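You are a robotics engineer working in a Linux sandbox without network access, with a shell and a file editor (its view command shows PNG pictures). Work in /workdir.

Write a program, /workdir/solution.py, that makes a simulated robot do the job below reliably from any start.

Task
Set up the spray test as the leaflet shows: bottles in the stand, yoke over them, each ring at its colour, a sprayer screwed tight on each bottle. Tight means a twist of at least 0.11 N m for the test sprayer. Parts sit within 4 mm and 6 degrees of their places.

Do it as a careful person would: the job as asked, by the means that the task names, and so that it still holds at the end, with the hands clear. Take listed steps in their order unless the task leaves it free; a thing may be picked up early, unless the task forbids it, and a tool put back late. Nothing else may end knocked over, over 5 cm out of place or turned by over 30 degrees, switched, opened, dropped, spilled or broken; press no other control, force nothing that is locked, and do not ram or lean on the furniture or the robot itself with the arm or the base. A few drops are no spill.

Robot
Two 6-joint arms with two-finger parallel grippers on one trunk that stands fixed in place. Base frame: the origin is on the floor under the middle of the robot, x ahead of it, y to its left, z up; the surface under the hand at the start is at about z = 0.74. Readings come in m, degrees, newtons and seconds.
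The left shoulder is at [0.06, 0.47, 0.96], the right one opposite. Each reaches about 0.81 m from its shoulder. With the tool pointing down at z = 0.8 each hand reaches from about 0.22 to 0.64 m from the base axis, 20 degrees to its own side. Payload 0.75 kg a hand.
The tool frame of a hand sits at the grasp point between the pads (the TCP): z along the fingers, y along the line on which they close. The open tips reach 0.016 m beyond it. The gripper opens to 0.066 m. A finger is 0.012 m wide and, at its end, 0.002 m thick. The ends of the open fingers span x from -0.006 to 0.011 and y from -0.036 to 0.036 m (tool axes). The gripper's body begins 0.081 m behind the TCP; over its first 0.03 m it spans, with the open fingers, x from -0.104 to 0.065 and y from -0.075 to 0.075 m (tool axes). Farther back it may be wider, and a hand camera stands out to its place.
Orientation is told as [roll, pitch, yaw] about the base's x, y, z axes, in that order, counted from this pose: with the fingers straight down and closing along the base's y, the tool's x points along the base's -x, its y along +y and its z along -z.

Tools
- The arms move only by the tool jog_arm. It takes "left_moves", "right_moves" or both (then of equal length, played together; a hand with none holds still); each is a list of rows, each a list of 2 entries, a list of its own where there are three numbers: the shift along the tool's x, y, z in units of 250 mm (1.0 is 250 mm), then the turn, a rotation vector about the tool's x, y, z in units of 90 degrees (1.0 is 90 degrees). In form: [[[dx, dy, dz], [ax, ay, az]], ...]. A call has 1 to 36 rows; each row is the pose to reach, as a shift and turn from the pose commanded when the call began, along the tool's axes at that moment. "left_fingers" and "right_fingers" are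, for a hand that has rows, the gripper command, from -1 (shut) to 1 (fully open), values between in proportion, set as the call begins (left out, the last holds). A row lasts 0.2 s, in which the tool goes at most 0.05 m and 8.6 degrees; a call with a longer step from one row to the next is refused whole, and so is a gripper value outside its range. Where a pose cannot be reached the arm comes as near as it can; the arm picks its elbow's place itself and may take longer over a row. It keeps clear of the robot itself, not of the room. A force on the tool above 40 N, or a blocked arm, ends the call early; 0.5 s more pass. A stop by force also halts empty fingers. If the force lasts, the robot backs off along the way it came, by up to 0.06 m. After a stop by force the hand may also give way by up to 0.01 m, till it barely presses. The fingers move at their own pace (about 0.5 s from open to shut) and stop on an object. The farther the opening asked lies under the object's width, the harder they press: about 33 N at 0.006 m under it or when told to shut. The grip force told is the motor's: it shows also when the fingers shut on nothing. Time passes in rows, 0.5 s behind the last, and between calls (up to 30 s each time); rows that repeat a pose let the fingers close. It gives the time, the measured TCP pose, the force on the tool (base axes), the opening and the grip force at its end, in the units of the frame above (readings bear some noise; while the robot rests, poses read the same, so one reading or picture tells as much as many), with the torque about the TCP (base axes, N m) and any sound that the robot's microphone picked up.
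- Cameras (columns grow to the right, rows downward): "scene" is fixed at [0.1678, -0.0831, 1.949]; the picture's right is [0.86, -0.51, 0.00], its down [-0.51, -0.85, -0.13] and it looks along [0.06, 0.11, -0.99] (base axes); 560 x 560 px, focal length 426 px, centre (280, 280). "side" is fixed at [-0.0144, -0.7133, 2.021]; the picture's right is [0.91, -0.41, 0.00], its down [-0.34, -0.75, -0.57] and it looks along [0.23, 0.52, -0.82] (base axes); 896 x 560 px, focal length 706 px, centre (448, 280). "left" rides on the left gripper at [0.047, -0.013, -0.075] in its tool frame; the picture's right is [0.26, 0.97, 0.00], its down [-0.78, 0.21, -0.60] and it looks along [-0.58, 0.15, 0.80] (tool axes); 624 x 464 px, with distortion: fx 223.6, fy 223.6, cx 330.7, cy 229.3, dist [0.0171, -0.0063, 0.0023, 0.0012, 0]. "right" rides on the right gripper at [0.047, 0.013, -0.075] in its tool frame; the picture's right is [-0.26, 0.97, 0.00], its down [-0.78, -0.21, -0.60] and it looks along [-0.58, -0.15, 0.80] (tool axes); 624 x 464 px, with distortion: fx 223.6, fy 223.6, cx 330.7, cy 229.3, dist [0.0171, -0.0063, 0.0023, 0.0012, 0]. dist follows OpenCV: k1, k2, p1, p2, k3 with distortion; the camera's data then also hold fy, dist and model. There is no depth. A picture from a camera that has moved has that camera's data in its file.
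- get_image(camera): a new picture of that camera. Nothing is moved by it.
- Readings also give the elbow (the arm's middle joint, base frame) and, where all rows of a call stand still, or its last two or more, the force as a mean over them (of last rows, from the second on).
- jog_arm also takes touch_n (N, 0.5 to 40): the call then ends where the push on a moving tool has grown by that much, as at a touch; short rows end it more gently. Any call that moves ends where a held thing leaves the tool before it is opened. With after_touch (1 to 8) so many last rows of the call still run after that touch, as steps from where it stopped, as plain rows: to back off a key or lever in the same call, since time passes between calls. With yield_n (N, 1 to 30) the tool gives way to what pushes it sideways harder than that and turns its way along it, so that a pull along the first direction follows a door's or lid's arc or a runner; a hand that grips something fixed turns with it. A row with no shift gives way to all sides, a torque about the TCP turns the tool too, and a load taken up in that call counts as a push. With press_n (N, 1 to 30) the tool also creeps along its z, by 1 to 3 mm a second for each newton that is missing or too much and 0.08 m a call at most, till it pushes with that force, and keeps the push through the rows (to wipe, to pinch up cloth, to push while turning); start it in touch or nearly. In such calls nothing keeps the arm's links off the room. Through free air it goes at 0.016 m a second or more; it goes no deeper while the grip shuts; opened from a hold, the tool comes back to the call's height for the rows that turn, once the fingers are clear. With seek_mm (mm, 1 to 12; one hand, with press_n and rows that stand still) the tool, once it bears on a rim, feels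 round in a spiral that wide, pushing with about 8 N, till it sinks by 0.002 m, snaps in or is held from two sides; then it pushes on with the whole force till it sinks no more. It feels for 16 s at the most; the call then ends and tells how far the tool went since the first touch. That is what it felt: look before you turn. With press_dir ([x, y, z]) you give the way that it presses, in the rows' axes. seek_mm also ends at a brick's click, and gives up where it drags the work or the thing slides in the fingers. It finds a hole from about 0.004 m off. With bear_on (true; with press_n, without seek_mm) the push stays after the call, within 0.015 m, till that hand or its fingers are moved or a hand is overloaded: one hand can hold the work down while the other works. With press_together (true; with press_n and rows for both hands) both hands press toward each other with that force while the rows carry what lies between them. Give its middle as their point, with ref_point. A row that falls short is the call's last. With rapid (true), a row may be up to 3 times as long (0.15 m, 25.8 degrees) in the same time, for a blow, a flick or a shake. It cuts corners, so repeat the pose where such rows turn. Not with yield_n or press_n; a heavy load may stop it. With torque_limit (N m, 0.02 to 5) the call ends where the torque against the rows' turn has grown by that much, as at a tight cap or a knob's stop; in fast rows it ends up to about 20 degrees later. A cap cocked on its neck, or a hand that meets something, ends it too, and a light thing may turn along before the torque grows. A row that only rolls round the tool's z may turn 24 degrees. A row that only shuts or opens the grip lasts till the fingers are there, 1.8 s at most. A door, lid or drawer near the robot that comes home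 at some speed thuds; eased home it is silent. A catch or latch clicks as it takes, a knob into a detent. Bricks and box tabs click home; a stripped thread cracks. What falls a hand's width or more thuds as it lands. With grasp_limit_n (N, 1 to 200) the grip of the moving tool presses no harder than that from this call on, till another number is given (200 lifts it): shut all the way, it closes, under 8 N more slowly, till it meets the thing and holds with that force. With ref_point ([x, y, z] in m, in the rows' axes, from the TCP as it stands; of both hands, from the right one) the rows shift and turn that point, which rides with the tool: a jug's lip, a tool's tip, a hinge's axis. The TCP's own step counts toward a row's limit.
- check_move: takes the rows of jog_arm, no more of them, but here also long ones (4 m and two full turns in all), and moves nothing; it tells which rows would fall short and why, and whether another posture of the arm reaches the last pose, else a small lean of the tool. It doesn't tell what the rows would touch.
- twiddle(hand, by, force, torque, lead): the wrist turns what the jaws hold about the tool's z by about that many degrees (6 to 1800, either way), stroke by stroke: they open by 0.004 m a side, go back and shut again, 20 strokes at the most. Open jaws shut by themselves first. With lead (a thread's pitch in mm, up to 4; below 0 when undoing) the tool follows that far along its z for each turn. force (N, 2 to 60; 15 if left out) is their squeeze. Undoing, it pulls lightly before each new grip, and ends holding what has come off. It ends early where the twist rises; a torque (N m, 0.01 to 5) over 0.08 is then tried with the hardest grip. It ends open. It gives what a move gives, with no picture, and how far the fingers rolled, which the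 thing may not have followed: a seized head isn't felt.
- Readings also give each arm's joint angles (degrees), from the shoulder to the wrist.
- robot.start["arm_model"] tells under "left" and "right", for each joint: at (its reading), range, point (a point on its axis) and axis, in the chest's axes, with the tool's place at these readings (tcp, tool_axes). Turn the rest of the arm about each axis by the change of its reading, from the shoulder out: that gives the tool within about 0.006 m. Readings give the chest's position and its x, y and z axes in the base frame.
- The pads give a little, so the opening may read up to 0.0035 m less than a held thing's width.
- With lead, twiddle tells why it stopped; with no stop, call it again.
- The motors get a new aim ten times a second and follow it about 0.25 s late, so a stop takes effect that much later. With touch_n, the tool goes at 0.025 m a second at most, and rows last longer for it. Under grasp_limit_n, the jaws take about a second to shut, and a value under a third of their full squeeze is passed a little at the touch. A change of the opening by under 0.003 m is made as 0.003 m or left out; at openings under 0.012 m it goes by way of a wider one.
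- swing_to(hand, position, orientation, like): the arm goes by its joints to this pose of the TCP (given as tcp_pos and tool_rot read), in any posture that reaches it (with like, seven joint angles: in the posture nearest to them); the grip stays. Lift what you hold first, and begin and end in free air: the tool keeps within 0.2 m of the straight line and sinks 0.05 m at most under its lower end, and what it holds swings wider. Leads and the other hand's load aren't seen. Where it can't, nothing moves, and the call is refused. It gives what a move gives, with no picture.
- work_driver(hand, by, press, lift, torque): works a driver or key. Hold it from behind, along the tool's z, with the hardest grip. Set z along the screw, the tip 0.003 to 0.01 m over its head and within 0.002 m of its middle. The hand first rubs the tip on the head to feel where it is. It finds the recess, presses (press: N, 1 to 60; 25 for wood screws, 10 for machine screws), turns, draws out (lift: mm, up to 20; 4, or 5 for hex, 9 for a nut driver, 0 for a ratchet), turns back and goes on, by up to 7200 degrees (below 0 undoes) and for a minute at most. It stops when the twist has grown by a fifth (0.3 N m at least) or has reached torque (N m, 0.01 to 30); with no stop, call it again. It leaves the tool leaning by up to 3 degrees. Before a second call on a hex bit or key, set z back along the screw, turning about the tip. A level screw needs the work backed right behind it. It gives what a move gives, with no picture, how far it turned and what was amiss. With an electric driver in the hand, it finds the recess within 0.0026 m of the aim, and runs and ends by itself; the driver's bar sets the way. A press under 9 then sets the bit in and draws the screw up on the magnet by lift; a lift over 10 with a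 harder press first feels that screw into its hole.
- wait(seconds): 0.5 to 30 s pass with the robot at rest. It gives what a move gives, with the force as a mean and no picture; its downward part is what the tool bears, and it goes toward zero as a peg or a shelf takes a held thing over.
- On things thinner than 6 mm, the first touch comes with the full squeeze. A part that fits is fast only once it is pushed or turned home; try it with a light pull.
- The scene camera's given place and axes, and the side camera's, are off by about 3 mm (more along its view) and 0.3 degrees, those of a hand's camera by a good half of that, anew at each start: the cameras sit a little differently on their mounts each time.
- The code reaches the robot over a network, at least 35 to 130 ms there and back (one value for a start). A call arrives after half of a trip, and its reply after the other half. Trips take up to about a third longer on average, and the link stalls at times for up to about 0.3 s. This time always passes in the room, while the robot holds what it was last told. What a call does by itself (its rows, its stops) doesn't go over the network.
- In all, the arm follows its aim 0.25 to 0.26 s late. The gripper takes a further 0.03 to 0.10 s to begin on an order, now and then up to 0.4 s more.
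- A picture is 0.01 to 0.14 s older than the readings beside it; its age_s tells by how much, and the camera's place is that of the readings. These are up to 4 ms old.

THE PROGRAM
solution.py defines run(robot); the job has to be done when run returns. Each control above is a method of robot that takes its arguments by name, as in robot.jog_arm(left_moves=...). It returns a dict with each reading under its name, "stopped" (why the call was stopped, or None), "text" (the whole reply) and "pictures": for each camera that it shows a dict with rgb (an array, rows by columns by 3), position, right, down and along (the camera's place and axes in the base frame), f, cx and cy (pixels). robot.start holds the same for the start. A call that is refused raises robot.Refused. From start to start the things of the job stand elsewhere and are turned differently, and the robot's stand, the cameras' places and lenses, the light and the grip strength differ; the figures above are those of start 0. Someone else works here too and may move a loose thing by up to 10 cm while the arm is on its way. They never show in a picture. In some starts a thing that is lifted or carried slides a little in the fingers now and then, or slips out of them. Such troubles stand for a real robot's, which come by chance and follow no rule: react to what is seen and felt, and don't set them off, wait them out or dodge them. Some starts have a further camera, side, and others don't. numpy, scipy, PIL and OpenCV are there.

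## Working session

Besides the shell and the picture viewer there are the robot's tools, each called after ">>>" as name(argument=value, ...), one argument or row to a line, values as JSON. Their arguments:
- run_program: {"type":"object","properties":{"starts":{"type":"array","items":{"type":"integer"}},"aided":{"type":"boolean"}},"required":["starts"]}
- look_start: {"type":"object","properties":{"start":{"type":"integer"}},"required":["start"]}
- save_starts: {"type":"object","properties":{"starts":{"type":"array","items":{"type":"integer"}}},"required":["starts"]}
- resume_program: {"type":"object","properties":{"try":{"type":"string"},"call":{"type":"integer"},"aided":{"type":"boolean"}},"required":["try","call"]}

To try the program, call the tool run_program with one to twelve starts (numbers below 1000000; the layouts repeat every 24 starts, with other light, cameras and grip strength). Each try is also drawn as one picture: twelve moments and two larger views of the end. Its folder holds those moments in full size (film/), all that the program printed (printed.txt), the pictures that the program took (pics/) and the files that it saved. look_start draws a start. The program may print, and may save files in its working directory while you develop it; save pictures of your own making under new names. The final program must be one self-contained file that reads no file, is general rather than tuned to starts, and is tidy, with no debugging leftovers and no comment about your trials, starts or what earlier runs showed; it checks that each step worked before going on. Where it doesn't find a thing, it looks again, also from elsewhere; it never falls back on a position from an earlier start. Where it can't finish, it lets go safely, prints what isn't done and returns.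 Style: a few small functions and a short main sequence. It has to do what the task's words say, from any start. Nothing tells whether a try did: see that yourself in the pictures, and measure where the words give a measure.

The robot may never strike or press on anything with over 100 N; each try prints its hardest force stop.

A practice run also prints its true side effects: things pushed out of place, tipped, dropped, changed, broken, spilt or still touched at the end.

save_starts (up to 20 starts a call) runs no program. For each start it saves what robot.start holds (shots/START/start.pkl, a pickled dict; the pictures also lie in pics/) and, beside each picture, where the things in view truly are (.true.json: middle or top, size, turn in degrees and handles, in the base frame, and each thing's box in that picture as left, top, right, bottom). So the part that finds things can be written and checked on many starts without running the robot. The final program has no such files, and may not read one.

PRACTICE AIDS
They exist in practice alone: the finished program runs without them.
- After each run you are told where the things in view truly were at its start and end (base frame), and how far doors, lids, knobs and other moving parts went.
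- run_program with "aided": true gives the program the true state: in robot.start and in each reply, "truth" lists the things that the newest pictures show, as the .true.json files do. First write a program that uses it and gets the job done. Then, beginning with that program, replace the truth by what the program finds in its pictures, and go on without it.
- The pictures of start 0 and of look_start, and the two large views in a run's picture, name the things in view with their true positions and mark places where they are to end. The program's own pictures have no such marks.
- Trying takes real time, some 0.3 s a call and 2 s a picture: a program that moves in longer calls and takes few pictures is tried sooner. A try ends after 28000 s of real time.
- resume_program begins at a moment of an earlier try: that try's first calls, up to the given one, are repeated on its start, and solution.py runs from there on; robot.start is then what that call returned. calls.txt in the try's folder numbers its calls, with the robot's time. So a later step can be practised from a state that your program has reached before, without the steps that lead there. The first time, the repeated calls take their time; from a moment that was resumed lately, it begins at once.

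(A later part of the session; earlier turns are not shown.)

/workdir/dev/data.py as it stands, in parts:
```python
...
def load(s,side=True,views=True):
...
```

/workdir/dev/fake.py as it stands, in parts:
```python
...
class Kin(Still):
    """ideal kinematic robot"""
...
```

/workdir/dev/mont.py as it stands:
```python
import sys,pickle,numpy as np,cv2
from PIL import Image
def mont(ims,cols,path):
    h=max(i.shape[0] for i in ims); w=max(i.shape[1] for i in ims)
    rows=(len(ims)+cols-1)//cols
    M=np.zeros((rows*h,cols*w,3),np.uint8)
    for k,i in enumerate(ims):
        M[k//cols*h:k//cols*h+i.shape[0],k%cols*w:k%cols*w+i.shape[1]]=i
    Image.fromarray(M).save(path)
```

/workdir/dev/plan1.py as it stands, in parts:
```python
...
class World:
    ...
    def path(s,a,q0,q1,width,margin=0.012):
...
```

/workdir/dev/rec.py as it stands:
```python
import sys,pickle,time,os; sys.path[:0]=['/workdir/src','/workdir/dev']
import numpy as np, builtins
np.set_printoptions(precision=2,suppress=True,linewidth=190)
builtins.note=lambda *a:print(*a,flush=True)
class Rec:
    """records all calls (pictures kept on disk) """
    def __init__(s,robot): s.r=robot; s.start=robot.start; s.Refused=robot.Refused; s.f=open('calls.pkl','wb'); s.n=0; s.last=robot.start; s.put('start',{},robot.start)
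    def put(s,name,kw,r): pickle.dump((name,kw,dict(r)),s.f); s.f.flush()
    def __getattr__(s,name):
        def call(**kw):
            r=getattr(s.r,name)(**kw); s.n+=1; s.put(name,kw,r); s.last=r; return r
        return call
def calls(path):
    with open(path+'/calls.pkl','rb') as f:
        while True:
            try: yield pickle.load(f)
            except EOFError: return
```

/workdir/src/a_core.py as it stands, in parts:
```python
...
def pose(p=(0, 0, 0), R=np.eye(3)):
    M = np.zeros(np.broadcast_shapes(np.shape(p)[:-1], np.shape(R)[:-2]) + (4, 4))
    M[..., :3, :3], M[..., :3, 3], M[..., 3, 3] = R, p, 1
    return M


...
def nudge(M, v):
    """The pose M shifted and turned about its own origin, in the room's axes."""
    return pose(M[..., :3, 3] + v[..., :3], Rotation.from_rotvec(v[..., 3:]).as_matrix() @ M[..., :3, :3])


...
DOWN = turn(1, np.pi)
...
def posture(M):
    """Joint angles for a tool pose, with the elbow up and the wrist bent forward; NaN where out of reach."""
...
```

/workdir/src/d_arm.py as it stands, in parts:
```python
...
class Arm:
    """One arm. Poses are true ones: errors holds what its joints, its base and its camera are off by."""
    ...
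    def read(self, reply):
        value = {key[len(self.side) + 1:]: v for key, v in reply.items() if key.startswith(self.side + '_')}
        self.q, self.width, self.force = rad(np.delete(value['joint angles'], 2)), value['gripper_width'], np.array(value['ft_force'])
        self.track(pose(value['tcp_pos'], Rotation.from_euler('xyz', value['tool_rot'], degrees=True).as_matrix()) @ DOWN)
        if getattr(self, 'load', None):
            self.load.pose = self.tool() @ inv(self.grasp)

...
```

```bash
cd /workdir; grep -v "anchor" runs/025_start1/log.txt | head -60 | cut -c1-170; echo ...; grep -E "===|SETBACK|!!|lowered|setback" runs/025_start1/log.txt | cut -c1-170; echo; grep -E "===|SETBACK|!!|lowered|setback" runs/025_start6/log.txt | cut -c1-170
```

```text
[  25   59] left shares [0.9  0.93 0.89 0.94 0.93 0.88 0.87 0.88 0.92] misses [1.46 0.78 1.3  1.09 1.05 1.   1.06 0.87 1.26]
[  25   59] left shares [0.89 0.93 0.89 0.95 0.93 0.88 0.87 0.88 0.92] misses [1.41 0.7  1.21 1.03 1.04 0.83 0.95 0.91 1.13]
[  58  145] right shares [0.91 0.92 0.88 0.94 0.72 0.79 0.88 0.9  0.81] misses [1.36 4.56 0.76 2.31 1.08 0.73 1.21 0.46 0.77]
[  58  145] right shares [0.91 0.91 0.89 0.93 0.78 0.8  0.89 0.9  0.81] misses [1.34 3.61 0.5  1.95 1.2  0.57 1.19 0.49 0.69]
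[  73  178] left shares [0.89 0.93 0.89 0.95 0.93 0.88 0.88 0.88 0.92 0.85 0.   0.87 0.77 0.94 0.  ] misses [1.57 0.72 1.07 1.13 1.24 0.79 0.89 1.13 1.26 1.06 0.   0.65 0
[  73  178] right shares [0.92 0.92 0.89 0.93 0.78 0.8  0.89 0.9  0.81 0.87 0.   0.85 0.92 0.86 0.86] misses [1.01 4.06 0.48 2.68 0.87 0.61 1.37 0.67 0.52 1.1  0.   2.16 
[  73  178] left shares [0.89 0.93 0.89 0.95 0.93 0.88 0.88 0.87 0.92 0.85 0.   0.87 0.77 0.94 0.  ] misses [1.58 0.74 1.02 1.12 1.23 0.77 0.89 1.09 1.26 1.   0.   0.65 1
[  73  178] right shares [0.92 0.91 0.89 0.93 0.78 0.8  0.89 0.89 0.81 0.86 0.   0.85 0.93 0.86 0.87] misses [1.03 3.84 0.48 2.72 0.84 0.67 1.34 0.62 0.53 1.02 0.   2.15 
[  73  178] === move bottle red right grip 0 cost 1.1 tilt 30/30 [0.28 0.14 0.8 ] [ 0.44 -0.07  0.75]
[  77  203] locate bottle share 0.89 count 185 [ 0.2  -0.27  0.23] [0.02 0.19 0.21]
[  78  205]    reach miss [-2.35 -0.49 -1.64] [-0.22  0.09  0.33]
[  79  206]    reach miss [-1.15 -0.86 -1.52] [-0.16  0.26  0.12]
[  80  207]    reach miss [-0.63 -0.78 -1.14] [-0.15  0.08  0.15]
[  82  210]    feel miss [0.6  0.19 1.78] [ 0.29  0.06 -0.27] force [-0.9 -1.4 -0.4]
[  83  212]    feel miss [1.18 2.02 1.29] [ 0.13 -0.14 -0.2 ] force [ 1.8  3.2 -0.9]
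[  84  214]    feel miss [1.59 0.29 2.12] [ 0.26 -0.18 -0.33] force [-0.1 -2.  -1.3]
[  85  215] shut 23.8
[  87  218] inspect bottle share 0.68 width 23.8 slid [-2.47 -1.38  2.1 ] [-1.04 -0.49 -1.85]
[  91  227] inspect bottle share 0.64 width 23.8 slid [-0.39 -0.45  0.98] [-0.99  1.25 -1.27]
[  91  227]    drift  share 0.89 count 199 [-0.12 -0.27  0.13]
[  91  227]    drift sprayer share 0.59 count 350 [-1.03  0.03  0.55]
[  91  227] offset [-0.2  -0.24 -0.05]
[  92  229]    reach miss [ 0.67 -0.48  2.12] [ 0.19 -0.25 -0.19]
[  93  230]    reach miss [-0.1  -0.2   1.17] [ 0.08 -0.05  0.11]
[  94  232]    reach miss [-0.11 -0.21  1.06] [ 0.24  0.05 -0.25]
[  96  235]    feel miss [-0.42  0.59 -1.34] [-0.19  0.22  0.37] force [-0.6 -1.6 -1.4]
[  97  236]    feel miss [1.63 0.48 1.52] [ 0.12 -0.39 -0.04] force [1.4 0.  0.6]
[  98  238]    feel miss [3.6  1.91 7.66] [ 0.29 -1.08  0.89] force [ 0.3 -1.6  4. ]
[  99  238] inspect bottle share 0.65 width 23.8 slid [-0.56 -0.14 -0.03] [-1.81  1.25 -2.55]
[  99  238] lowered short 15.7 [ 3.98  2.32 17.32] [-0.07  0.12  4.01]
[ 103  245] inspect bottle share 0.65 width 23.8 slid [ 0.27  0.17 -0.24] [0.83 0.8  0.21]
[ 103  245]    drift  share 0.87 count 173 [-0.19 -0.19  0.08]
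[ 103  245]    drift sprayer share 0.58 count 350 [-1.26  0.05  0.4 ]
[ 103  245] offset [-0.34 -0.22 -0.08]
[ 104  247]    reach miss [2.29 0.46 2.05] [ 0.2  -0.38 -0.08]
[ 105  248]    reach miss [-0.55 -1.92 -1.74] [-0.41  0.13 -0.07]
[ 106  249]    reach miss [0.19 0.87 0.69] [ 0.21 -0.06  0.14]
[ 108  252]    feel miss [0.67 1.27 0.07] [ 0.18 -0.01  0.17] force [1.5 2.1 0.3]
[ 109  254]    feel miss [2.36 0.81 1.98] [-0.1  -0.38  0.35] force [1.  1.2 0.5]
[ 110  256]    feel miss [3.64 1.39 9.04] [ 0.33 -1.19  0.31] force [1.9 0.4 4.7]
[ 111  256] inspect bottle share 0.65 width 23.8 slid [-0.75 -0.17  0.47] [-1.15  1.27 -0.52]
[ 111  256] lowered short 17.0 [ 4.02  2.51 18.36] [0.41 0.24 1.4 ]
[ 115  263] inspect bottle share 0.62 width 23.8 slid [-0.6  -0.37  0.82] [-2.04 -0.48 -2.11]
[ 115  263]    drift  share 0.91 count 162 [ 0.12 -0.19  0.01]
[ 115  263]    drift sprayer share 0.59 count 350 [-1.23  0.2   0.65]
[ 115  263] offset [-0.12 -0.18 -0.08]
[ 116  265]    reach miss [0.19 0.11 0.12] [ 0.02 -0.04  0.18]
[ 117  267]    feel miss [-0.65  0.1  -0.2 ] [0.   0.21 0.22] force [-0.6 -0.4 -0.9]
[ 118  269]    feel miss [1.19 0.48 5.87] [ 0.32 -0.38  0.08] force [0.4 1.8 5.1]
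[ 119  269] inspect bottle share 0.62 width 23.8 slid [ 0.07  0.19 -0.39] [0.26 0.86 0.18]
[ 119  269] lowered short 20.9 [ 0.32  0.68 22.72] [-0.08  0.39 -0.23]
[ 123  275] inspect bottle share 0.63 width 23.8 slid [ 0.    0.01 -0.11] [-0.14  0.18 -0.15]
[ 123  275]    drift  share 0.91 count 151 [-0.01 -0.21 -0.1 ]
[ 123  275]    drift sprayer share 0.57 count 350 [-1.25  0.09  0.42]
[ 123  275] offset [-0.2  -0.24 -0.19]
[ 124  277]    reach miss [-0.07 -0.05 -1.06] [ 0.03  0.07 -0.17]
[ 125  278]    reach miss [-0.32  0.38 -1.12] [0.09 0.05 0.15]
[ 126  280]    reach miss [-0.74  0.59 -0.75] [-0.01  0.07  0.11]
[ 128  283]    feel miss [-0.12  1.07  0.82] [ 0.11 -0.03  0.3 ] force [ 0.6  0.2 -1.4]
[ 129  284]    feel miss [1.3  1.26 6.13] [ 0.27 -0.45  0.28] force [ 1.1 -0.9  2. ]
...
[  73  178] === move bottle red right grip 0 cost 1.1 tilt 30/30 [0.28 0.14 0.8 ] [ 0.44 -0.07  0.75]
[  99  238] lowered short 15.7 [ 3.98  2.32 17.32] [-0.07  0.12  4.01]
[ 111  256] lowered short 17.0 [ 4.02  2.51 18.36] [0.41 0.24 1.4 ]
[ 119  269] lowered short 20.9 [ 0.32  0.68 22.72] [-0.08  0.39 -0.23]
[ 130  284] lowered short 21.2 [ 0.9   1.13 22.94] [-0.18  0.29 -0.07]
[ 142  311] lowered short 0.0 [-1.18 -1.52  0.94] [-0.23  0.28  0.08]
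[ 145  316] === move bottle red right grip 0 cost 0.7 tilt 1/0 [ 0.33 -0.19  0.8 ] [ 0.44 -0.07  0.75]
[ 169  358] lowered short 0.0 [3.8  1.62 4.  ] [ 0.91 -1.5  -1.07]
[ 172  362] === move bottle blue left grip 0 cost 1.0 tilt 15/15 [0.3  0.24 0.8 ] [0.44 0.04 0.75]
[ 197  412] lowered short 13.2 [ 5.35 -1.39 15.68] [-0.7  -2.01 -0.44]
[ 207  428] lowered short 14.5 [ 5.11 -1.28 17.7 ] [-1.06 -2.16 -0.48]
[ 218  444] lowered short 13.9 [ 5.82 -1.66 16.72] [-1.   -2.21 -0.13]
[ 230  462] lowered short 17.9 [-1.14 -0.18 20.04] [ 1.69  1.82 -0.56]
[ 240  481] lowered short 0.0 [-1.7   1.52  1.09] [ 0.25 -0.04 -0.23]
[ 243  486] SETBACK the bottle is not where it was
[ 253  509] === move bottle blue left grip 0 cost 0.8 tilt 15/15 [0.4  0.18 0.8 ] [0.44 0.04 0.75]
[ 273  545] lowered short 11.8 [ 5.27 -1.2  15.35] [-1.   -2.47 -1.46]
[ 285  563] lowered short 12.7 [ 5.25 -3.03 15.58] [-1.03 -1.71 -0.22]
[ 295  579] lowered short 5.5 [ 5.36 -2.94  8.63] [-1.06 -2.42 -1.55]
[ 307  597] lowered short 12.9 [ 5.36 -2.51 15.57] [-0.9  -1.96 -0.59]
[ 320  620] lowered short 0.0 [-3.03  1.23 -1.39] [0.08 0.03 0.12]
[ 323  624] SETBACK the bottle is not where it was
[ 334  649] === move bottle blue left grip 0 cost 0.8 tilt 15/15 [0.51 0.1  0.8 ] [0.44 0.04 0.75]
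[ 358  691] lowered short 0.0 [ 5.31 -2.64  3.87] [-1.92 -2.15 -0.01]
[ 371  712] lowered short 0.0 [ 3.41 -1.32  2.45] [-1.24 -1.96 -0.34]
[ 374  716] === move bottle yellow left grip 0 cost 1.1 tilt 15/15 [0.3  0.41 0.8 ] [ 0.33 -0.06  0.75]
[ 394  756] lowered short 14.0 [ 1.02 -4.82 15.86] [-1.54 -0.52  0.17]
[ 406  774] lowered short 11.8 [ 0.36 -4.66 14.32] [-2.68 -1.03  0.97]
[ 415  788] lowered short 13.9 [ 0.93 -4.57 16.47] [-1.86 -0.6   1.07]
[ 427  807] lowered short 0.0 [ 0.11 -4.41  4.82] [-2.39 -0.82  1.87]
[ 430  812] === move bottle green left grip 0 cost 0.8 tilt 0/0 [0.26 0.48 0.8 ] [0.33 0.04 0.75]
[ 455  857] lowered short 0.0 [-0.9  -1.31  1.13] [-0.21  0.08  0.27]
[ 458  861] === move yoke None left grip 0 cost 1.0 tilt 15/15 [0.53 0.32 0.76] [ 0.39 -0.01  0.83]
[ 484  909] lowered short 0.0 [-0.34  0.18  1.75] [ 0.44  0.35 -0.02]
[ 487  914] === move blue ring blue right grip 0 cost 2.0 tilt 20/20 [ 0.25 -0.37  0.75] [0.44 0.04 0.84]
[ 516  976] lowered short 0.0 [ 0.68  0.71 -0.2 ] [ 0.05 -1.15  1.14]
[ 519  980] === move red ring red right grip 0 cost 1.5 tilt 0/0 [ 0.27 -0.19  0.75] [ 0.44 -0.07  0.84]
[ 542 1022] lowered short 0.0 [-0.62 -0.43  1.79] [-0.22 -0.09 -0.16]
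[ 545 1027] === move green ring green right grip 0 cost 2.0 tilt 20/20 [ 0.33 -0.44  0.75] [0.33 0.04 0.84]
[ 571 1080] lowered short 20.7 [ 1.16  2.5  22.71] [ 0.27 -0.19 -0.68]
[ 583 1099] lowered short 13.2 [ 0.9   0.08 15.18] [-0.45 -3.48 12.25]
[ 594 1116] lowered short 19.7 [-0.47 -1.32 19.69] [-21.82   6.34  -4.19]
[ 607 1141] lowered short 0.0 [0.26 0.93 0.27] [ 1.49 -1.95 -0.19]
[ 610 1145] === move yellow ring yellow right grip 0 cost 1.6 tilt 0/0 [ 0.28 -0.26  0.75] [ 0.33 -0.06  0.84]
[ 635 1189] lowered short 0.0 [ 1.16 -0.6   0.32] [ 0.32 -0.28 -0.83]
[ 638 1193] === move sprayer blue right grip 0 cost 2.4 tilt 30/30 [ 0.41 -0.34  0.84] [0.44 0.04 0.86]
[ 649 1213] SETBACK no clear way for the right arm
[ 649 1213] setback the sprayer cannot be put down
[ 663 1246] === move sprayer blue right grip 0 cost 1.5 tilt 30/30 [ 0.42 -0.34  0.84] [0.44 0.04 0.86]
[ 675 1271] SETBACK no clear way for the right arm
[ 675 1271] setback the sprayer cannot be put down
[ 686 1294] === move sprayer blue right grip 0 cost 1.5 tilt 30/30 [ 0.42 -0.34  0.84] [0.44 0.04 0.86]
[ 698 1318] SETBACK no clear way for the right arm
[ 698 1318] setback the sprayer cannot be put down
[ 710 1345] === move sprayer blue right grip 0 cost 1.6 tilt 31/30 [ 0.41 -0.34  0.84] [0.44 0.04 0.86]
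[ 724 1370] SETBACK no clear way for the right arm
[ 724 1370] setback the sprayer cannot be put down
[ 736 1394] === move sprayer blue right grip 0 cost 1.6 tilt 30/30 [ 0.41 -0.34  0.84] [0.44 0.04 0.86]
[ 747 1415] SETBACK no clear way for the right arm
[ 747 1415] setback the sprayer cannot be put down
[ 759 1440] === move sprayer blue right grip 0 cost 1.4 tilt 30/30 [ 0.42 -0.34  0.84] [0.44 0.04 0.86]
[ 771 1464] SETBACK no clear way for the right arm
[ 771 1464] setback the sprayer cannot be put down

[  75  186] === move bottle red right grip 0 cost 1.2 tilt 30/30 [0.28 0.15 0.8 ] [ 0.45 -0.08  0.75]
[  96  241] lowered short 19.9 [-1.22 -0.7  22.02] [-1.04  0.43 -1.32]
[ 104  252] lowered short 20.1 [-0.18 -0.58 22.23] [-1.46  0.27 -0.83]
[ 116  274] lowered short 21.0 [-1.2   0.34 23.12] [ 0.35  1.27 -1.13]
[ 124  285] lowered short 21.1 [ 0.03  0.31 23.03] [ 0.5   1.59 -0.67]
[ 134  305] lowered short 0.0 [-0.61 -1.15  0.54] [-0.21  0.14 -0.85]
[ 137  309] === move bottle red right grip 0 cost 0.6 tilt 0/0 [ 0.53 -0.19  0.8 ] [ 0.45 -0.08  0.75]
[ 161  349] lowered short 18.0 [-0.29 -0.2  19.02] [-2.07  1.82  0.32]
[ 170  363] lowered short 12.2 [ 4.5   0.67 15.22] [ 0.87 -1.16 -1.28]
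[ 183  383] lowered short 0.0 [5.37 2.73 7.19] [ 2.77 -2.88 -3.24]
[ 196  403] lowered short 0.0 [4.55 1.2  5.16] [ 1.26 -1.73 -1.97]
[ 199  407] === move bottle blue left grip 0 cost 1.0 tilt 15/15 [0.28 0.28 0.8 ] [0.44 0.03 0.75]
[ 224  456] lowered short 12.5 [ 5.32 -0.99 14.87] [-0.67 -1.77 -0.98]
[ 234  471] lowered short 13.2 [ 5.67 -0.83 16.36] [-0.47 -1.71 -0.49]
[ 245  488] lowered short 17.5 [-0.08  0.19 19.62] [ 1.71  1.97 -0.04]
[ 255  502] lowered short 13.1 [ 6.19 -1.81 15.89] [-0.79 -1.79 -0.52]
[ 268  524] lowered short 0.0 [-1.3   0.55  1.58] [ 0.13  0.26 -0.05]
[ 271  528] SETBACK the bottle is not where it was
[ 282  553] === move bottle blue left grip 0 cost 0.8 tilt 15/15 [0.52 0.07 0.8 ] [0.44 0.03 0.75]
[ 302  591] lowered short 12.8 [ 6.09 -0.8  15.51] [-0.78 -1.71 -0.5 ]
[ 312  606] lowered short 13.0 [ 5.28 -1.39 15.15] [-0.66 -1.34 -0.13]
[ 324  624] lowered short 17.0 [ 0.41 -0.83 18.82] [ 1.67  2.2  -0.65]
[ 336  642] lowered short 14.2 [ 6.14 -2.18 16.74] [-0.69 -1.68 -0.27]
[ 346  661] lowered short 0.0 [-0.61 -0.43  0.94] [0.16 0.38 0.6 ]
[ 349  665] SETBACK the bottle is not where it was
[ 359  688] === move bottle blue left grip 0 cost 0.8 tilt 15/15 [0.51 0.06 0.8 ] [0.44 0.03 0.75]
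[ 380  726] lowered short 12.7 [ 5.78 -1.23 15.41] [-1.1  -2.16 -0.19]
[ 391  743] lowered short 12.8 [ 5.66 -0.99 15.79] [-1.02 -2.11 -0.31]
[ 403  760] lowered short 13.0 [ 5.56 -1.01 15.75] [-0.23 -1.43 -0.51]
[ 413  776] lowered short 12.6 [ 5.36 -1.89 15.14] [-0.93 -1.49 -0.35]
[ 426  800] lowered short 0.0 [ 0.93  0.64 -0.85] [ 0.29 -0.03 -0.09]
[ 429  804] === move bottle blue left grip 0 cost 0.8 tilt 15/15 [ 0.25 -0.01  0.8 ] [0.44 0.03 0.75]
[ 449  836] lowered short 12.7 [ 5.57 -1.08 15.28] [-0.69 -1.79 -0.33]
[ 459  851] lowered short 13.1 [ 4.75 -0.4  15.6 ] [-0.37 -0.93 -0.45]
[ 471  868] lowered short 17.2 [-0.04  0.03 19.59] [ 0.83  1.09 -0.3 ]
[ 480  882] lowered short 17.6 [ 0.33 -0.27 19.75] [ 1.07  1.65 -0.05]
[ 493  906] lowered short 0.0 [ 1.86 -2.36  3.01] [-0.27 -0.31  0.05]
[ 496  910] === move bottle blue left grip 0 cost 0.8 tilt 15/15 [ 0.24 -0.12  0.8 ] [0.44 0.03 0.75]
[ 518  945] lowered short 12.4 [ 5.96 -1.11 15.35] [-1.07 -2.19 -0.42]
[ 527  960] lowered short 12.8 [ 6.03 -1.21 15.34] [-0.6  -1.64 -0.67]
[ 536  974] lowered short 12.7 [ 6.05 -1.87 15.57] [-1.04 -1.88 -0.17]
[ 548  991] lowered short 17.0 [-1.07 -0.12 19.05] [ 1.89  2.59 -0.07]
[ 561 1015] lowered short 0.0 [0.65 1.35 1.21] [ 0.   -0.21  0.01]
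[ 564 1019] SETBACK the bottle is not where it was
[ 579 1063] === move bottle blue left grip 0 cost 0.8 tilt 15/15 [ 0.25 -0.01  0.8 ] [0.44 0.03 0.75]
[ 601 1103] lowered short 12.8 [ 5.13 -0.74 14.82] [-0.8  -1.59 -0.13]
[ 611 1119] lowered short 0.0 [ 5.   -2.76  5.62] [-0.77 -1.83 -1.47]
[ 623 1137] lowered short 12.7 [ 4.86 -1.46 14.72] [-0.4  -0.99 -0.42]
[ 633 1152] lowered short 12.1 [ 3.15 -0.72 16.65] [-0.92 -1.68  0.88]
[ 646 1176] lowered short 0.0 [-0.36 -0.08  1.32] [ 0.02 -0.02  0.25]
[ 649 1180] === move bottle blue left grip 0 cost 0.8 tilt 15/15 [0.24 0.05 0.8 ] [0.44 0.03 0.75]
[ 672 1217] lowered short 13.7 [ 5.74 -1.94 16.26] [-0.91 -1.63  0.29]
[ 684 1235] lowered short 17.0 [-1.54  1.1  19.34] [ 1.8   2.93 -0.43]
[ 693 1248] lowered short 14.1 [ 5.4  -1.03 16.66] [-0.16 -0.95 -0.57]
[ 701 1260] lowered short 19.2 [ 0.34 -1.19 20.94] [0.06 0.51 0.39]
[ 713 1282] lowered short 0.0 [1.78 1.49 1.6 ] [ 0.17 -0.19  0.21]
[ 716 1286] SETBACK the bottle is not where it was
[ 729 1328] === move bottle blue left grip 0 cost 0.8 tilt 15/15 [ 0.25 -0.01  0.8 ] [0.44 0.03 0.75]
[ 750 1367] lowered short 13.0 [ 6.56 -1.85 15.83] [-0.75 -1.89 -0.45]
[ 760 1383] lowered short 12.2 [ 6.05 -1.79 15.14] [-1.27 -2.32 -0.35]
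[ 770 1398] lowered short 12.8 [ 5.56 -0.47 15.05] [-0.3  -1.36  0.03]
[ 782 1415] lowered short 12.9 [ 5.63 -0.96 14.96] [-0.52 -1.07  0.17]
[ 794 1437] lowered short 0.0 [-1.17  1.19  1.2 ] [0.13 0.39 0.16]
[ 797 1441] SETBACK the bottle is not where it was
[ 808 1464] === move bottle blue left grip 0 cost 0.8 tilt 15/15 [0.52 0.14 0.8 ] [0.44 0.03 0.75]
[ 832 1505] lowered short 12.9 [ 5.24 -0.32 14.68] [-0.42 -1.21 -0.06]
[ 842 1520] lowered short 12.5 [ 5.18 -0.75 14.61] [-0.49 -1.14 -0.  ]
[ 854 1537] lowered short 16.8 [-0.24  0.46 19.08] [ 2.16  2.56 -0.71]
[ 866 1555] lowered short 17.6 [ 0.35  0.62 19.54] [ 1.72  2.33 -0.38]
[ 879 1577] lowered short 0.0 [-0.63  0.54  0.51] [0.11 0.36 0.04]
[ 882 1582] SETBACK the bottle is not where it was
[ 893 1606] === move bottle blue left grip 0 cost 0.8 tilt 15/15 [0.53 0.07 0.8 ] [0.44 0.03 0.75]
[ 900 1621] SETBACK the fingers do not get around the bottle
[ 910 1642] === move bottle blue left grip 0 cost 0.8 tilt 15/15 [0.53 0.07 0.8 ] [0.44 0.03 0.75]
[ 934 1682] lowered short 12.4 [ 6.03 -0.92 14.94] [-0.86 -1.7  -0.54]
[ 944 1698] lowered short 12.3 [ 5.61 -1.   15.29] [-0.91 -1.99 -0.84]
[ 953 1712] lowered short 12.6 [ 5.51 -1.35 15.44] [-1.04 -1.71 -0.71]
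[ 964 1728] lowered short 11.7 [ 5.58 -1.12 14.43] [-0.51 -2.04 -1.12]
[ 975 1749] lowered short 0.0 [1.02 1.31 1.46] [ 0.32 -0.06  0.2 ]
[ 978 1753] SETBACK the bottle is not where it was
```

```bash
cd /workdir; python3 - <<'EOF'
import sys; sys.path[:0]=['dev']
from mont import *
mont([np.array(Image.open('runs/025_start1/shown/%03d.jpg'%k)) for k in (1,2,3,4,5,11)],3,'tmp/m.png')
EOF
sed -n 1,400p runs/025_start6/log.txt | grep -A32 "=== move bottle blue" | head -64 | cut -c1-150
```

```text
[ 199  407] === move bottle blue left grip 0 cost 1.0 tilt 15/15 [0.28 0.28 0.8 ] [0.44 0.03 0.75]
[ 204  423] locate bottle share 0.87 count 182 [ 0.79 -0.03 -0.25] [ 0.08 -0.05 -0.16]
[ 205  425]    reach miss [0.62 0.63 1.12] [ 0.04 -0.11  0.25]
[ 206  426]    reach miss [-0.61 -0.04  0.03] [ 0.07  0.23 -0.42]
[ 207  428]    feel miss [ 0.75  0.04 -0.3 ] [ 0.11 -0.01 -0.25] force [-0.4 -0.6  1. ]
[ 208  430]    feel miss [-0.64  0.1  -0.94] [ 0.11  0.03 -0.26] force [ 1.1 -2.2 -0.5]
[ 209  432]    feel miss [-0.32  0.28  0.16] [-0.02  0.03  0.08] force [ 0.6  0.3 -1. ]
[ 210  433] shut 23.400000000000002
[ 212  436] inspect bottle share 0.73 width 23.4 slid [-2.95  0.44  2.75] [ 1.21 -0.29  5.46]
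[ 216  445] inspect bottle share 0.71 width 23.4 slid [-0.59  0.18  1.63] [ 0.25  1.24 -0.57]
[ 216  445]    drift  share 0.82 count 271 [-0.24  0.35  0.13]
[ 216  445] offset [-0.24  0.35  0.13]
[ 217  447]    reach miss [ 0.3  -1.26 -2.53] [0.   0.09 0.26]
[ 218  448]    reach miss [ 0.98  1.   -1.31] [ 0.15  0.02 -0.28]
[ 219  449]    reach miss [ 1.08 -0.76  2.72] [-0.39 -0.38  0.17]
[ 221  452]    feel miss [-1.24  1.17 -2.65] [ 0.41  0.43 -0.12] force [-1.6  1.9 -1.5]
[ 222  454]    feel miss [0.54 0.28 2.12] [ 0.15 -0.15 -0.28] force [-0.2  0.9 -0.2]
[ 223  456]    feel miss [2.39 0.32 4.81] [-0.12 -0.59 -0.57] force [ 2.2 -0.5  0.6]
[ 224  456] inspect bottle share 0.70 width 23.4 slid [ 0.22 -0.   -0.61] [-0.22 -1.23  0.47]
[ 224  456] lowered short 12.5 [ 5.32 -0.99 14.87] [-0.67 -1.77 -0.98]
[ 228  463] inspect bottle share 0.74 width 23.4 slid [-0.22  0.03  0.78] [ 0.22  0.95 -0.42]
[ 228  463]    drift  share 0.83 count 265 [-0.43  0.65  0.21]
[ 228  463] offset [-0.43  0.65  0.21]
[ 229  464]    reach miss [-0.77 -0.53  0.91] [-0.28  0.13  0.08]
[ 230  466]    reach miss [ 0.05 -0.24  0.44] [-0.04 -0.04 -0.03]
[ 231  468]    feel miss [-0.78  1.36  1.79] [ 0.18  0.12 -0.02] force [-1.7  2.2 -0.3]
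[ 232  469]    feel miss [1.17 0.08 1.48] [ 0.02 -0.34 -0.22] force [-1.7  2.5 -2. ]
[ 233  471]    feel miss [ 2.39 -0.32  5.5 ] [-0.06 -0.57 -0.11] force [-1.5  2.1 -0.8]
[ 234  471] inspect bottle share 0.74 width 23.4 slid [ 0.38 -0.14 -1.03] [-0.28 -1.06  0.48]
[ 234  471] lowered short 13.2 [ 5.67 -0.83 16.36] [-0.47 -1.71 -0.49]
[ 238  478] inspect bottle share 0.69 width 23.4 slid [-0.34  0.2   1.05] [0.37 1.01 0.07]
[ 238  478]    drift  share 0.83 count 276 [-0.3  -0.04 -0.1 ]
[ 238  478] offset [-0.3  -0.04 -0.1 ]
--
[ 282  553] === move bottle blue left grip 0 cost 0.8 tilt 15/15 [0.52 0.07 0.8 ] [0.44 0.03 0.75]
[ 285  563] locate bottle share 0.86 count 180 [ 0.45  0.19 -0.74] [ 0.07  0.06 -0.85]
[ 286  565]    reach miss [-0.84 -0.04  2.65] [-0.06 -0.05 -0.07]
[ 287  566]    reach miss [-0.63 -0.5   0.07] [-0.03  0.08 -0.11]
[ 288  568]    feel miss [-0.14  0.9  -1.43] [ 0.06 -0.    0.14] force [ 2.6 -2.7 -0.2]
[ 289  570]    feel miss [-0.   -0.2  -0.74] [0.09 0.03 0.03] force [ 2.7 -3.6  0.3]
[ 290  572]    feel miss [ 0.49  1.41 -2.81] [ 0.14  0.14 -0.08] force [ 3.9 -3.9  0.3]
[ 291  574] shut 23.400000000000002
[ 293  576] inspect bottle share 0.70 width 23.4 slid [-4.32  1.03  3.04] [ 1.08 -0.46  5.84]
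[ 297  583] inspect bottle share 0.69 width 23.4 slid [-0.73  0.21  1.7 ] [ 0.2   1.32 -1.07]
[ 297  583]    drift  share 0.81 count 277 [-0.27  0.39  0.13]
[ 297  583] offset [-0.27  0.39  0.13]
[ 298  585]    reach miss [ 0.45  0.59 -0.08] [ 0.01 -0.06 -0.1 ]
[ 299  587]    feel miss [-1.07  0.74  0.16] [ 0.29  0.18 -0.09] force [-0.2  0.1 -0.3]
[ 300  589]    feel miss [0.8  0.26 2.15] [-0.03 -0.2   0.2 ] force [-1.1  1.6 -1.1]
[ 301  591]    feel miss [2.8  0.39 4.96] [-0.2  -0.47 -0.45] force [ 1.9 -0.5  1.5]
[ 302  591] inspect bottle share 0.72 width 23.4 slid [ 0.32 -0.13 -0.95] [-0.32 -1.26  0.17]
[ 302  591] lowered short 12.8 [ 6.09 -0.8  15.51] [-0.78 -1.71 -0.5 ]
[ 306  598] inspect bottle share 0.67 width 23.4 slid [-0.35  0.13  1.03] [ 0.28  1.2  -0.23]
[ 306  598]    drift  share 0.86 count 278 [-0.21  0.23  0.07]
[ 306  598] offset [-0.21  0.23  0.07]
[ 307  599]    reach miss [-0.63 -1.39  0.98] [-0.2   0.09 -0.31]
[ 308  601]    reach miss [0.58 0.62 0.06] [ 0.2  -0.15  0.13]
[ 309  602]    feel miss [-1.09  0.45 -0.77] [-0.04  0.13  0.03] force [-1.1  0.9 -1. ]
[ 310  604]    feel miss [1.   0.19 1.67] [-0.13 -0.26 -0.06] force [-1.6  2.2  0.1]
[ 311  606]    feel miss [2.57 0.11 5.26] [-0.27 -0.69 -0.23] force [0.  1.3 0.9]
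[ 312  606] inspect bottle share 0.72 width 23.4 slid [-0.02  0.02 -0.17] [-0.16 -0.7  -0.07]
[ 312  606] lowered short 13.0 [ 5.28 -1.39 15.15] [-0.66 -1.34 -0.13]
[ 316  613] inspect bottle share 0.69 width 23.4 slid [ 0.03 -0.    0.17] [0.22 0.66 0.35]
[ 316  613]    drift  share 0.85 count 276 [-0.11  0.17  0.35]
```

View /workdir/tmp/m.png

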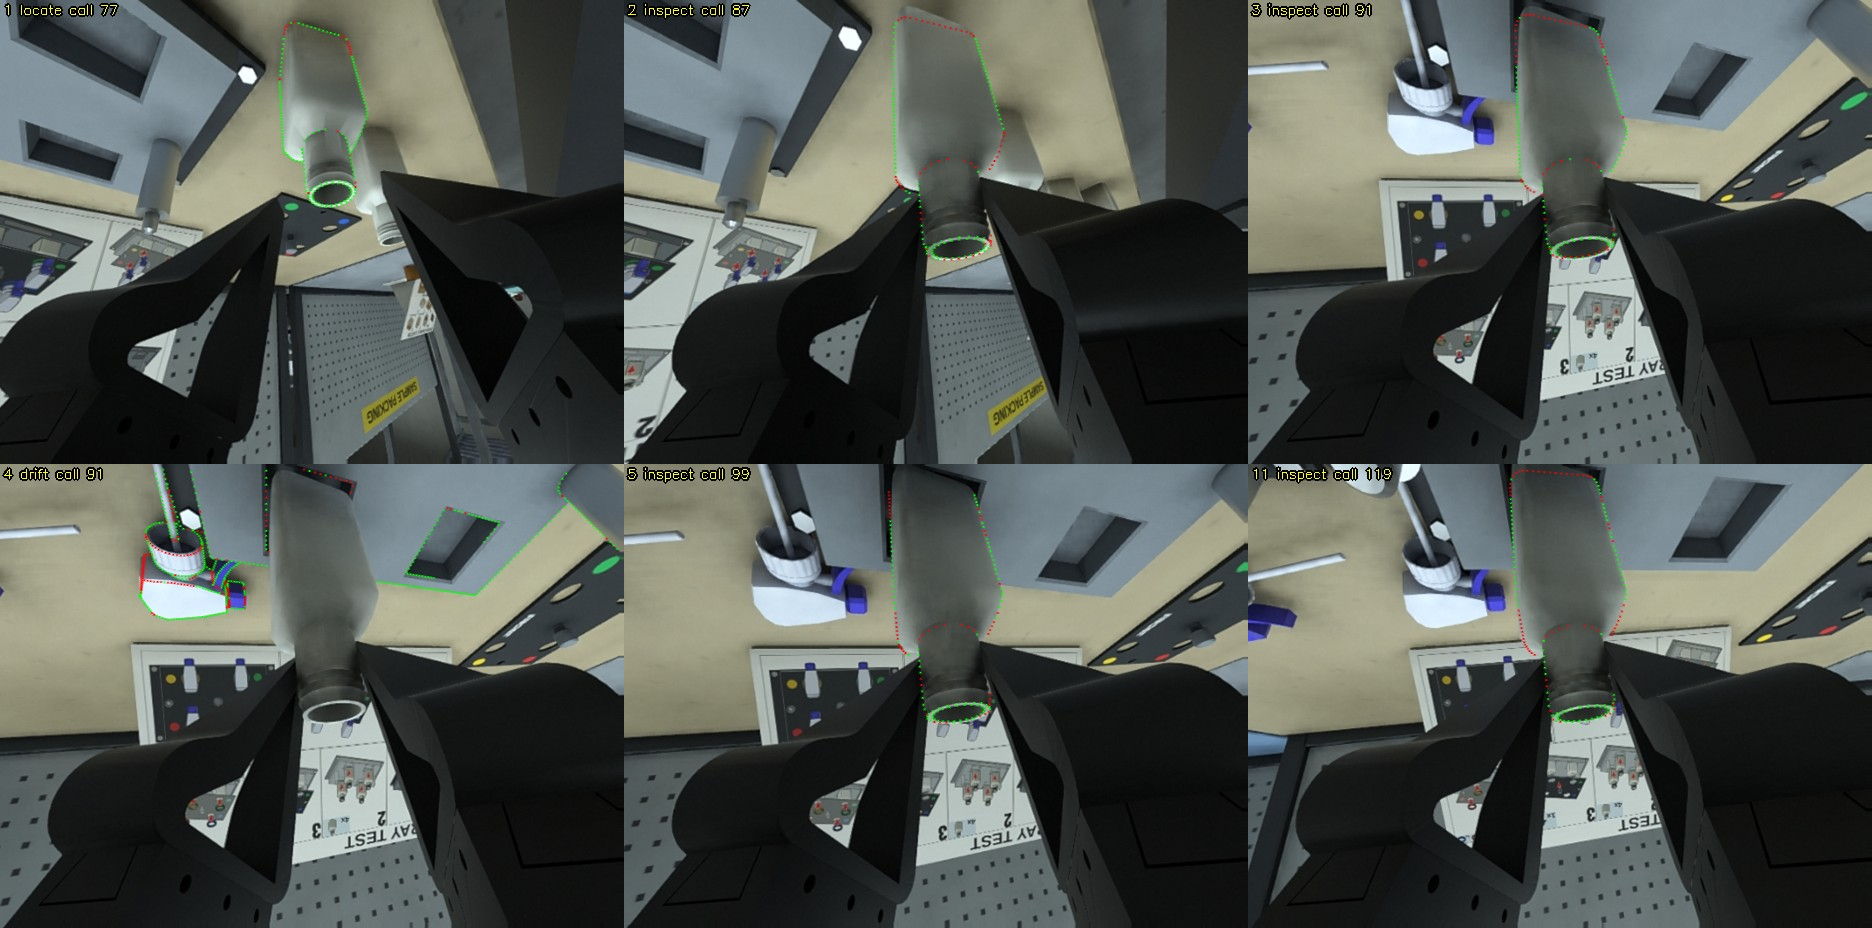

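```bash
cd /workdir; cat > dev/servo.py <<'EOF'
import sys,pickle; sys.path[:0]=['/workdir/src','/workdir/dev']
from rec import calls
from fake import *
from d_arm import *
def extract(d):
    """per arm: list of (call no, q before, commanded joint rows, q after, width, force, clock)"""
    it=calls(d); start=next(it)[2]; r=Kin(start); A={h:Arm(r,h) for h in('left','right')}; out={h:[] for h in A}; aim={}
    clock=0
    for n,(name,kw,rep) in enumerate(it,1):
        if name=='get_image': continue
        before={h:a.q.copy() for h,a in A.items()}
        for a in A.values(): a.read(rep)
        if name=='swing_to': aim[kw['hand']]=pose(kw['position'],Rotation.from_euler('xyz',kw['orientation'],degrees=True).as_matrix())@DOWN
        if name=='jog_arm':
            for h,a in A.items():
                if h+'_moves' in kw and h in aim:
                    M=aim[h]@nudge(pose(),(np.array(kw[h+'_moves'])*[[.25],[np.pi/2]]).reshape(-1,6)); aim[h]=M[-1]
                    out[h].append(dict(n=n,q0=before[h],cmd=posture(a.flip@M@a.flip),q=a.q.copy(),w=a.width,f=a.force,t=rep['clock'],dt=rep['clock']-clock,fingers=kw.get(h+'_fingers')))
        clock=rep['clock']
    return out
if __name__=='__main__':
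    for d in sys.argv[1:]: pickle.dump(extract(d),open(d+'/servo.pkl','wb'))
EOF
python3 dev/servo.py runs/025_start1 runs/025_start6; python3 - <<'EOF'
import pickle,numpy as np
np.set_printoptions(precision=2,suppress=True,linewidth=200,sign=' ',floatmode='fixed')
D=pickle.load(open('/workdir/runs/025_start6/servo.pkl','rb'))['left']
for c in D:
    if 204<=c['n']<=235 or 285<=c['n']<=302:
        print(c['n'],'rows %2d dt %.1f'%(len(c['cmd']),c['dt']),'moved',np.degrees(c['q']-c['q0']),'q-edge',np.degrees(c['q']-c['cmd'][-2]),'q-mid',np.degrees(c['q']-c['cmd'][-1]))
EOF
```

```text
205 rows  7 dt 2.2 moved [-0.70  3.92  0.45 -1.67 -4.20  1.91] q-edge [ 0.11 -0.26 -0.16  0.04  0.41 -0.10] q-mid [-0.09  0.69  0.10  0.02  0.33  0.23]
206 rows  3 dt 1.2 moved [ 0.04  0.15  0.03  0.56 -0.12 -1.04] q-edge [-0.25 -0.22 -0.13  0.56  0.45 -0.48] q-mid [-0.08  0.78  0.12  0.54  0.29 -0.75]
207 rows  6 dt 1.9 moved [-0.40  1.89  0.24 -1.23 -2.16  1.13] q-edge [ 0.03 -0.05 -0.27  0.05  0.35 -0.51] q-mid [-0.15  0.98  0.03  0.19  0.15 -0.39]
208 rows  6 dt 1.8 moved [-0.13  1.72  0.45 -0.93 -2.08  1.00] q-edge [ 0.24 -0.08 -0.07 -0.03  0.24 -0.24] q-mid [ 0.06  0.97  0.23  0.12  0.04 -0.12]
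209 rows  6 dt 1.8 moved [-0.43  1.60  0.11 -0.79 -1.74  0.91] q-edge [ 0.14 -0.28 -0.05  0.14  0.43 -0.16] q-mid [-0.04  0.80  0.15  0.29  0.24 -0.04]
210 rows  3 dt 1.7 moved [-0.08 -0.11  0.02  0.12 -0.10 -0.78] q-edge [-0.12  0.78  0.10  0.35  0.09 -0.85] q-mid [-0.12  0.78  0.10  0.35  0.09 -0.85]
211 rows  9 dt 2.4 moved [-0.04 -5.38 -1.76  3.15  6.69 -3.95] q-edge [ 0.15  1.64  0.75  0.23 -0.23  0.13] q-mid [-0.01  0.63  0.45  0.08 -0.04  0.01]
213 rows 14 dt 3.7 moved [ -4.71  20.21 -34.28   3.52   3.44 -37.10] q-edge [ 0.18  0.16  0.62 -0.05  0.19  0.35] q-mid [-0.01  1.33  0.25 -0.15  0.45  0.20]
214 rows 12 dt 3.0 moved [  6.67  23.00 -40.43  10.49  23.76  -5.75] q-edge [-0.21  0.19  0.93 -0.05 -0.25  0.11] q-mid [-0.01  1.52  0.61 -0.05 -0.06 -0.11]
215 rows  8 dt 2.3 moved [ 0.08  1.66  2.88  0.23 -4.42  0.15] q-edge [-0.01  0.22  0.16  0.25  0.31 -0.39] q-mid [ 0.04  1.57  0.54  0.25  0.04 -0.21]
217 rows  6 dt 2.0 moved [ 0.21 -0.73  1.62 -0.92 -1.97  0.55] q-edge [-0.14  3.34 -0.22  0.03  0.31  0.06] q-mid [ 0.05  2.01  0.14 -0.01  0.07  0.28]
218 rows  3 dt 1.2 moved [-0.22 -0.32  0.34  0.07  0.02 -0.81] q-edge [ 0.00  3.29 -0.08  0.04 -0.06 -0.29] q-mid [-0.15  1.82  0.38  0.05  0.07 -0.43]
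219 rows  3 dt 1.2 moved [ 0.14 -0.38  0.00 -0.15 -0.27  0.68] q-edge [-0.17  2.99  0.43 -0.08 -0.29  0.12] q-mid [-0.04  1.48  0.39 -0.09 -0.20  0.12]
220 rows  3 dt 1.2 moved [-0.01  0.22  0.08  0.19  0.18 -0.00] q-edge [-0.07  0.18  0.53  0.07 -0.32  0.11] q-mid [-0.06  1.62  0.47  0.08 -0.05  0.18]
221 rows  6 dt 1.8 moved [ 0.02  0.72  0.58  0.01 -0.66 -0.35] q-edge [-0.10  0.40 -0.03  0.14  0.66 -0.17] q-mid [-0.05  1.85  0.43  0.15  0.36 -0.17]
222 rows  6 dt 1.9 moved [ 0.00  0.20  0.30 -0.30 -1.08 -0.01] q-edge [-0.09  0.08 -0.30 -0.12  0.67 -0.25] q-mid [-0.06  1.54  0.16 -0.11  0.36 -0.26]
223 rows  6 dt 1.9 moved [-0.12  0.27  0.59 -0.10 -1.37 -0.32] q-edge [-0.24 -0.19 -0.24 -0.17  0.36 -0.64] q-mid [-0.19  1.27  0.22 -0.17  0.06 -0.65]
225 rows  7 dt 2.2 moved [-0.01 -1.20 -1.27 -0.00  2.30  0.01] q-edge [-0.01  3.02  0.93 -0.05 -0.44  0.20] q-mid [-0.04  1.57  0.47 -0.06 -0.13  0.21]
226 rows  8 dt 2.2 moved [-0.03 -0.60 -5.06  0.91  7.71  0.11] q-edge [ 0.10  3.02  1.02 -0.11 -0.26 -0.08] q-mid [-0.00  1.60  0.54 -0.10  0.09 -0.03]
227 rows  8 dt 2.2 moved [ 0.04  1.63  3.15  0.06 -4.93  0.08] q-edge [ 0.01  0.20  0.18  0.03  0.13 -0.27] q-mid [ 0.01  1.63  0.70  0.03 -0.19 -0.19]
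229 rows  5 dt 1.8 moved [ 0.11 -1.06  1.50 -0.28 -1.50  0.25] q-edge [-0.17  2.88  0.19  0.31  0.13 -0.17] q-mid [-0.03  1.46  0.64  0.27 -0.13 -0.02]
230 rows  3 dt 1.2 moved [ 0.01  0.14 -0.16 -0.30  0.09 -0.02] q-edge [-0.01  0.17  0.92  0.19 -0.30 -0.03] q-mid [-0.02  1.55  0.51  0.06 -0.07 -0.04]
231 rows  6 dt 1.9 moved [-0.03  0.20  0.81 -0.04 -0.74  0.01] q-edge [-0.05 -0.12  0.30  0.10  0.53 -0.24] q-mid [-0.05  1.26  0.69  0.05  0.29 -0.09]
232 rows  6 dt 1.8 moved [ 0.00  0.73  0.34 -0.26 -1.49 -0.05] q-edge [-0.12  0.09  0.06 -0.13  0.12 -0.36] q-mid [-0.06  1.48  0.45 -0.18 -0.11 -0.20]
233 rows  6 dt 1.9 moved [-0.01  0.35  0.11 -0.21 -0.66  0.21] q-edge [-0.14 -0.10 -0.37 -0.43  0.53 -0.22] q-mid [-0.08  1.29  0.03 -0.35  0.30 -0.06]
235 rows  7 dt 2.2 moved [-0.05 -0.92 -1.52 -0.07  2.56 -0.05] q-edge [ 0.04  3.06  0.74 -0.21 -0.01  0.29] q-mid [ 0.01  1.67  0.34 -0.08  0.22  0.14]
286 rows  7 dt 2.3 moved [-0.29  1.83 -0.29  0.22 -1.54 -1.15] q-edge [ 0.25  0.02  0.80 -0.01  0.29  0.05] q-mid [ 0.09  1.45  0.49  0.04  0.18  0.00]
287 rows  3 dt 1.2 moved [ 0.00  0.36 -0.20  0.07 -0.05 -0.05] q-edge [ 0.20  0.16  0.72  0.14  0.30 -0.08] q-mid [ 0.10  1.70  0.35  0.12  0.16 -0.06]
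288 rows  6 dt 1.8 moved [-0.13  1.03  0.01 -0.20 -1.04  0.24] q-edge [ 0.21  0.12  1.09 -0.01 -0.00  0.12] q-mid [ 0.03  1.67  0.72 -0.06 -0.15  0.17]
289 rows  6 dt 1.9 moved [ 0.01  1.30 -0.96  0.02 -0.30 -0.08] q-edge [ 0.14  0.32  0.57 -0.08  0.37  0.14] q-mid [ 0.10  1.88  0.19 -0.03  0.21  0.09]
290 rows  6 dt 1.8 moved [-0.22  1.19 -0.22  0.10 -0.88 -0.31] q-edge [ 0.10  0.38  0.85  0.04  0.12 -0.16] q-mid [-0.08  1.95  0.47  0.07 -0.03 -0.21]
291 rows  3 dt 1.8 moved [ 0.01 -0.51  0.35  0.06 -0.50 -0.06] q-edge [ 0.08  1.23  0.70  0.09 -0.38 -0.04] q-mid [ 0.08  1.23  0.70  0.09 -0.38 -0.04]
292 rows  9 dt 2.4 moved [-0.06 -1.69 -2.60  0.07  4.32 -0.37] q-edge [ 0.10  3.50  0.40 -0.10  0.12  0.02] q-mid [ 0.03  1.95  0.03 -0.05  0.27 -0.03]
294 rows  9 dt 2.6 moved [ 0.19 -5.08  1.46  0.29  3.45 -0.05] q-edge [-0.18  3.01  0.20  0.11  0.05 -0.14] q-mid [-0.01  1.42  0.47  0.18  0.16 -0.11]
295 rows 10 dt 2.6 moved [ 7.69 -5.64  8.91  1.50 -3.17 -4.04] q-edge [-0.11  2.76  0.28 -0.02  0.36  0.17] q-mid [ 0.08  1.31  0.49  0.01  0.25  0.10]
296 rows  8 dt 2.2 moved [ 0.01  1.98  2.78  0.04 -4.86 -0.04] q-edge [ 0.09  0.22  0.18  0.14  0.16 -0.18] q-mid [ 0.07  1.60  0.34  0.12  0.02 -0.09]
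298 rows  6 dt 2.0 moved [ 0.11 -1.40  2.35 -0.72 -2.14 -0.59] q-edge [-0.20  2.83  0.30  0.09  0.13 -0.05] q-mid [-0.02  1.48  0.46  0.05  0.05 -0.19]
299 rows  6 dt 1.9 moved [ 0.13  0.48  0.51 -0.06 -0.62  0.19] q-edge [-0.13  0.12  0.26  0.03  0.55 -0.20] q-mid [ 0.08  1.46  0.39  0.02  0.50 -0.12]
300 rows  6 dt 1.8 moved [-0.06  0.41  0.47 -0.22 -1.36  0.38] q-edge [ 0.11  0.01  0.16 -0.17  0.28  0.11] q-mid [ 0.02  1.35  0.29 -0.17  0.23  0.20]
301 rows  6 dt 1.9 moved [-0.21  0.38  0.33  0.15 -1.04 -0.90] q-edge [-0.27 -0.16 -0.04 -0.01  0.31 -0.75] q-mid [-0.20  1.19  0.09  0.02  0.25 -0.77]
```

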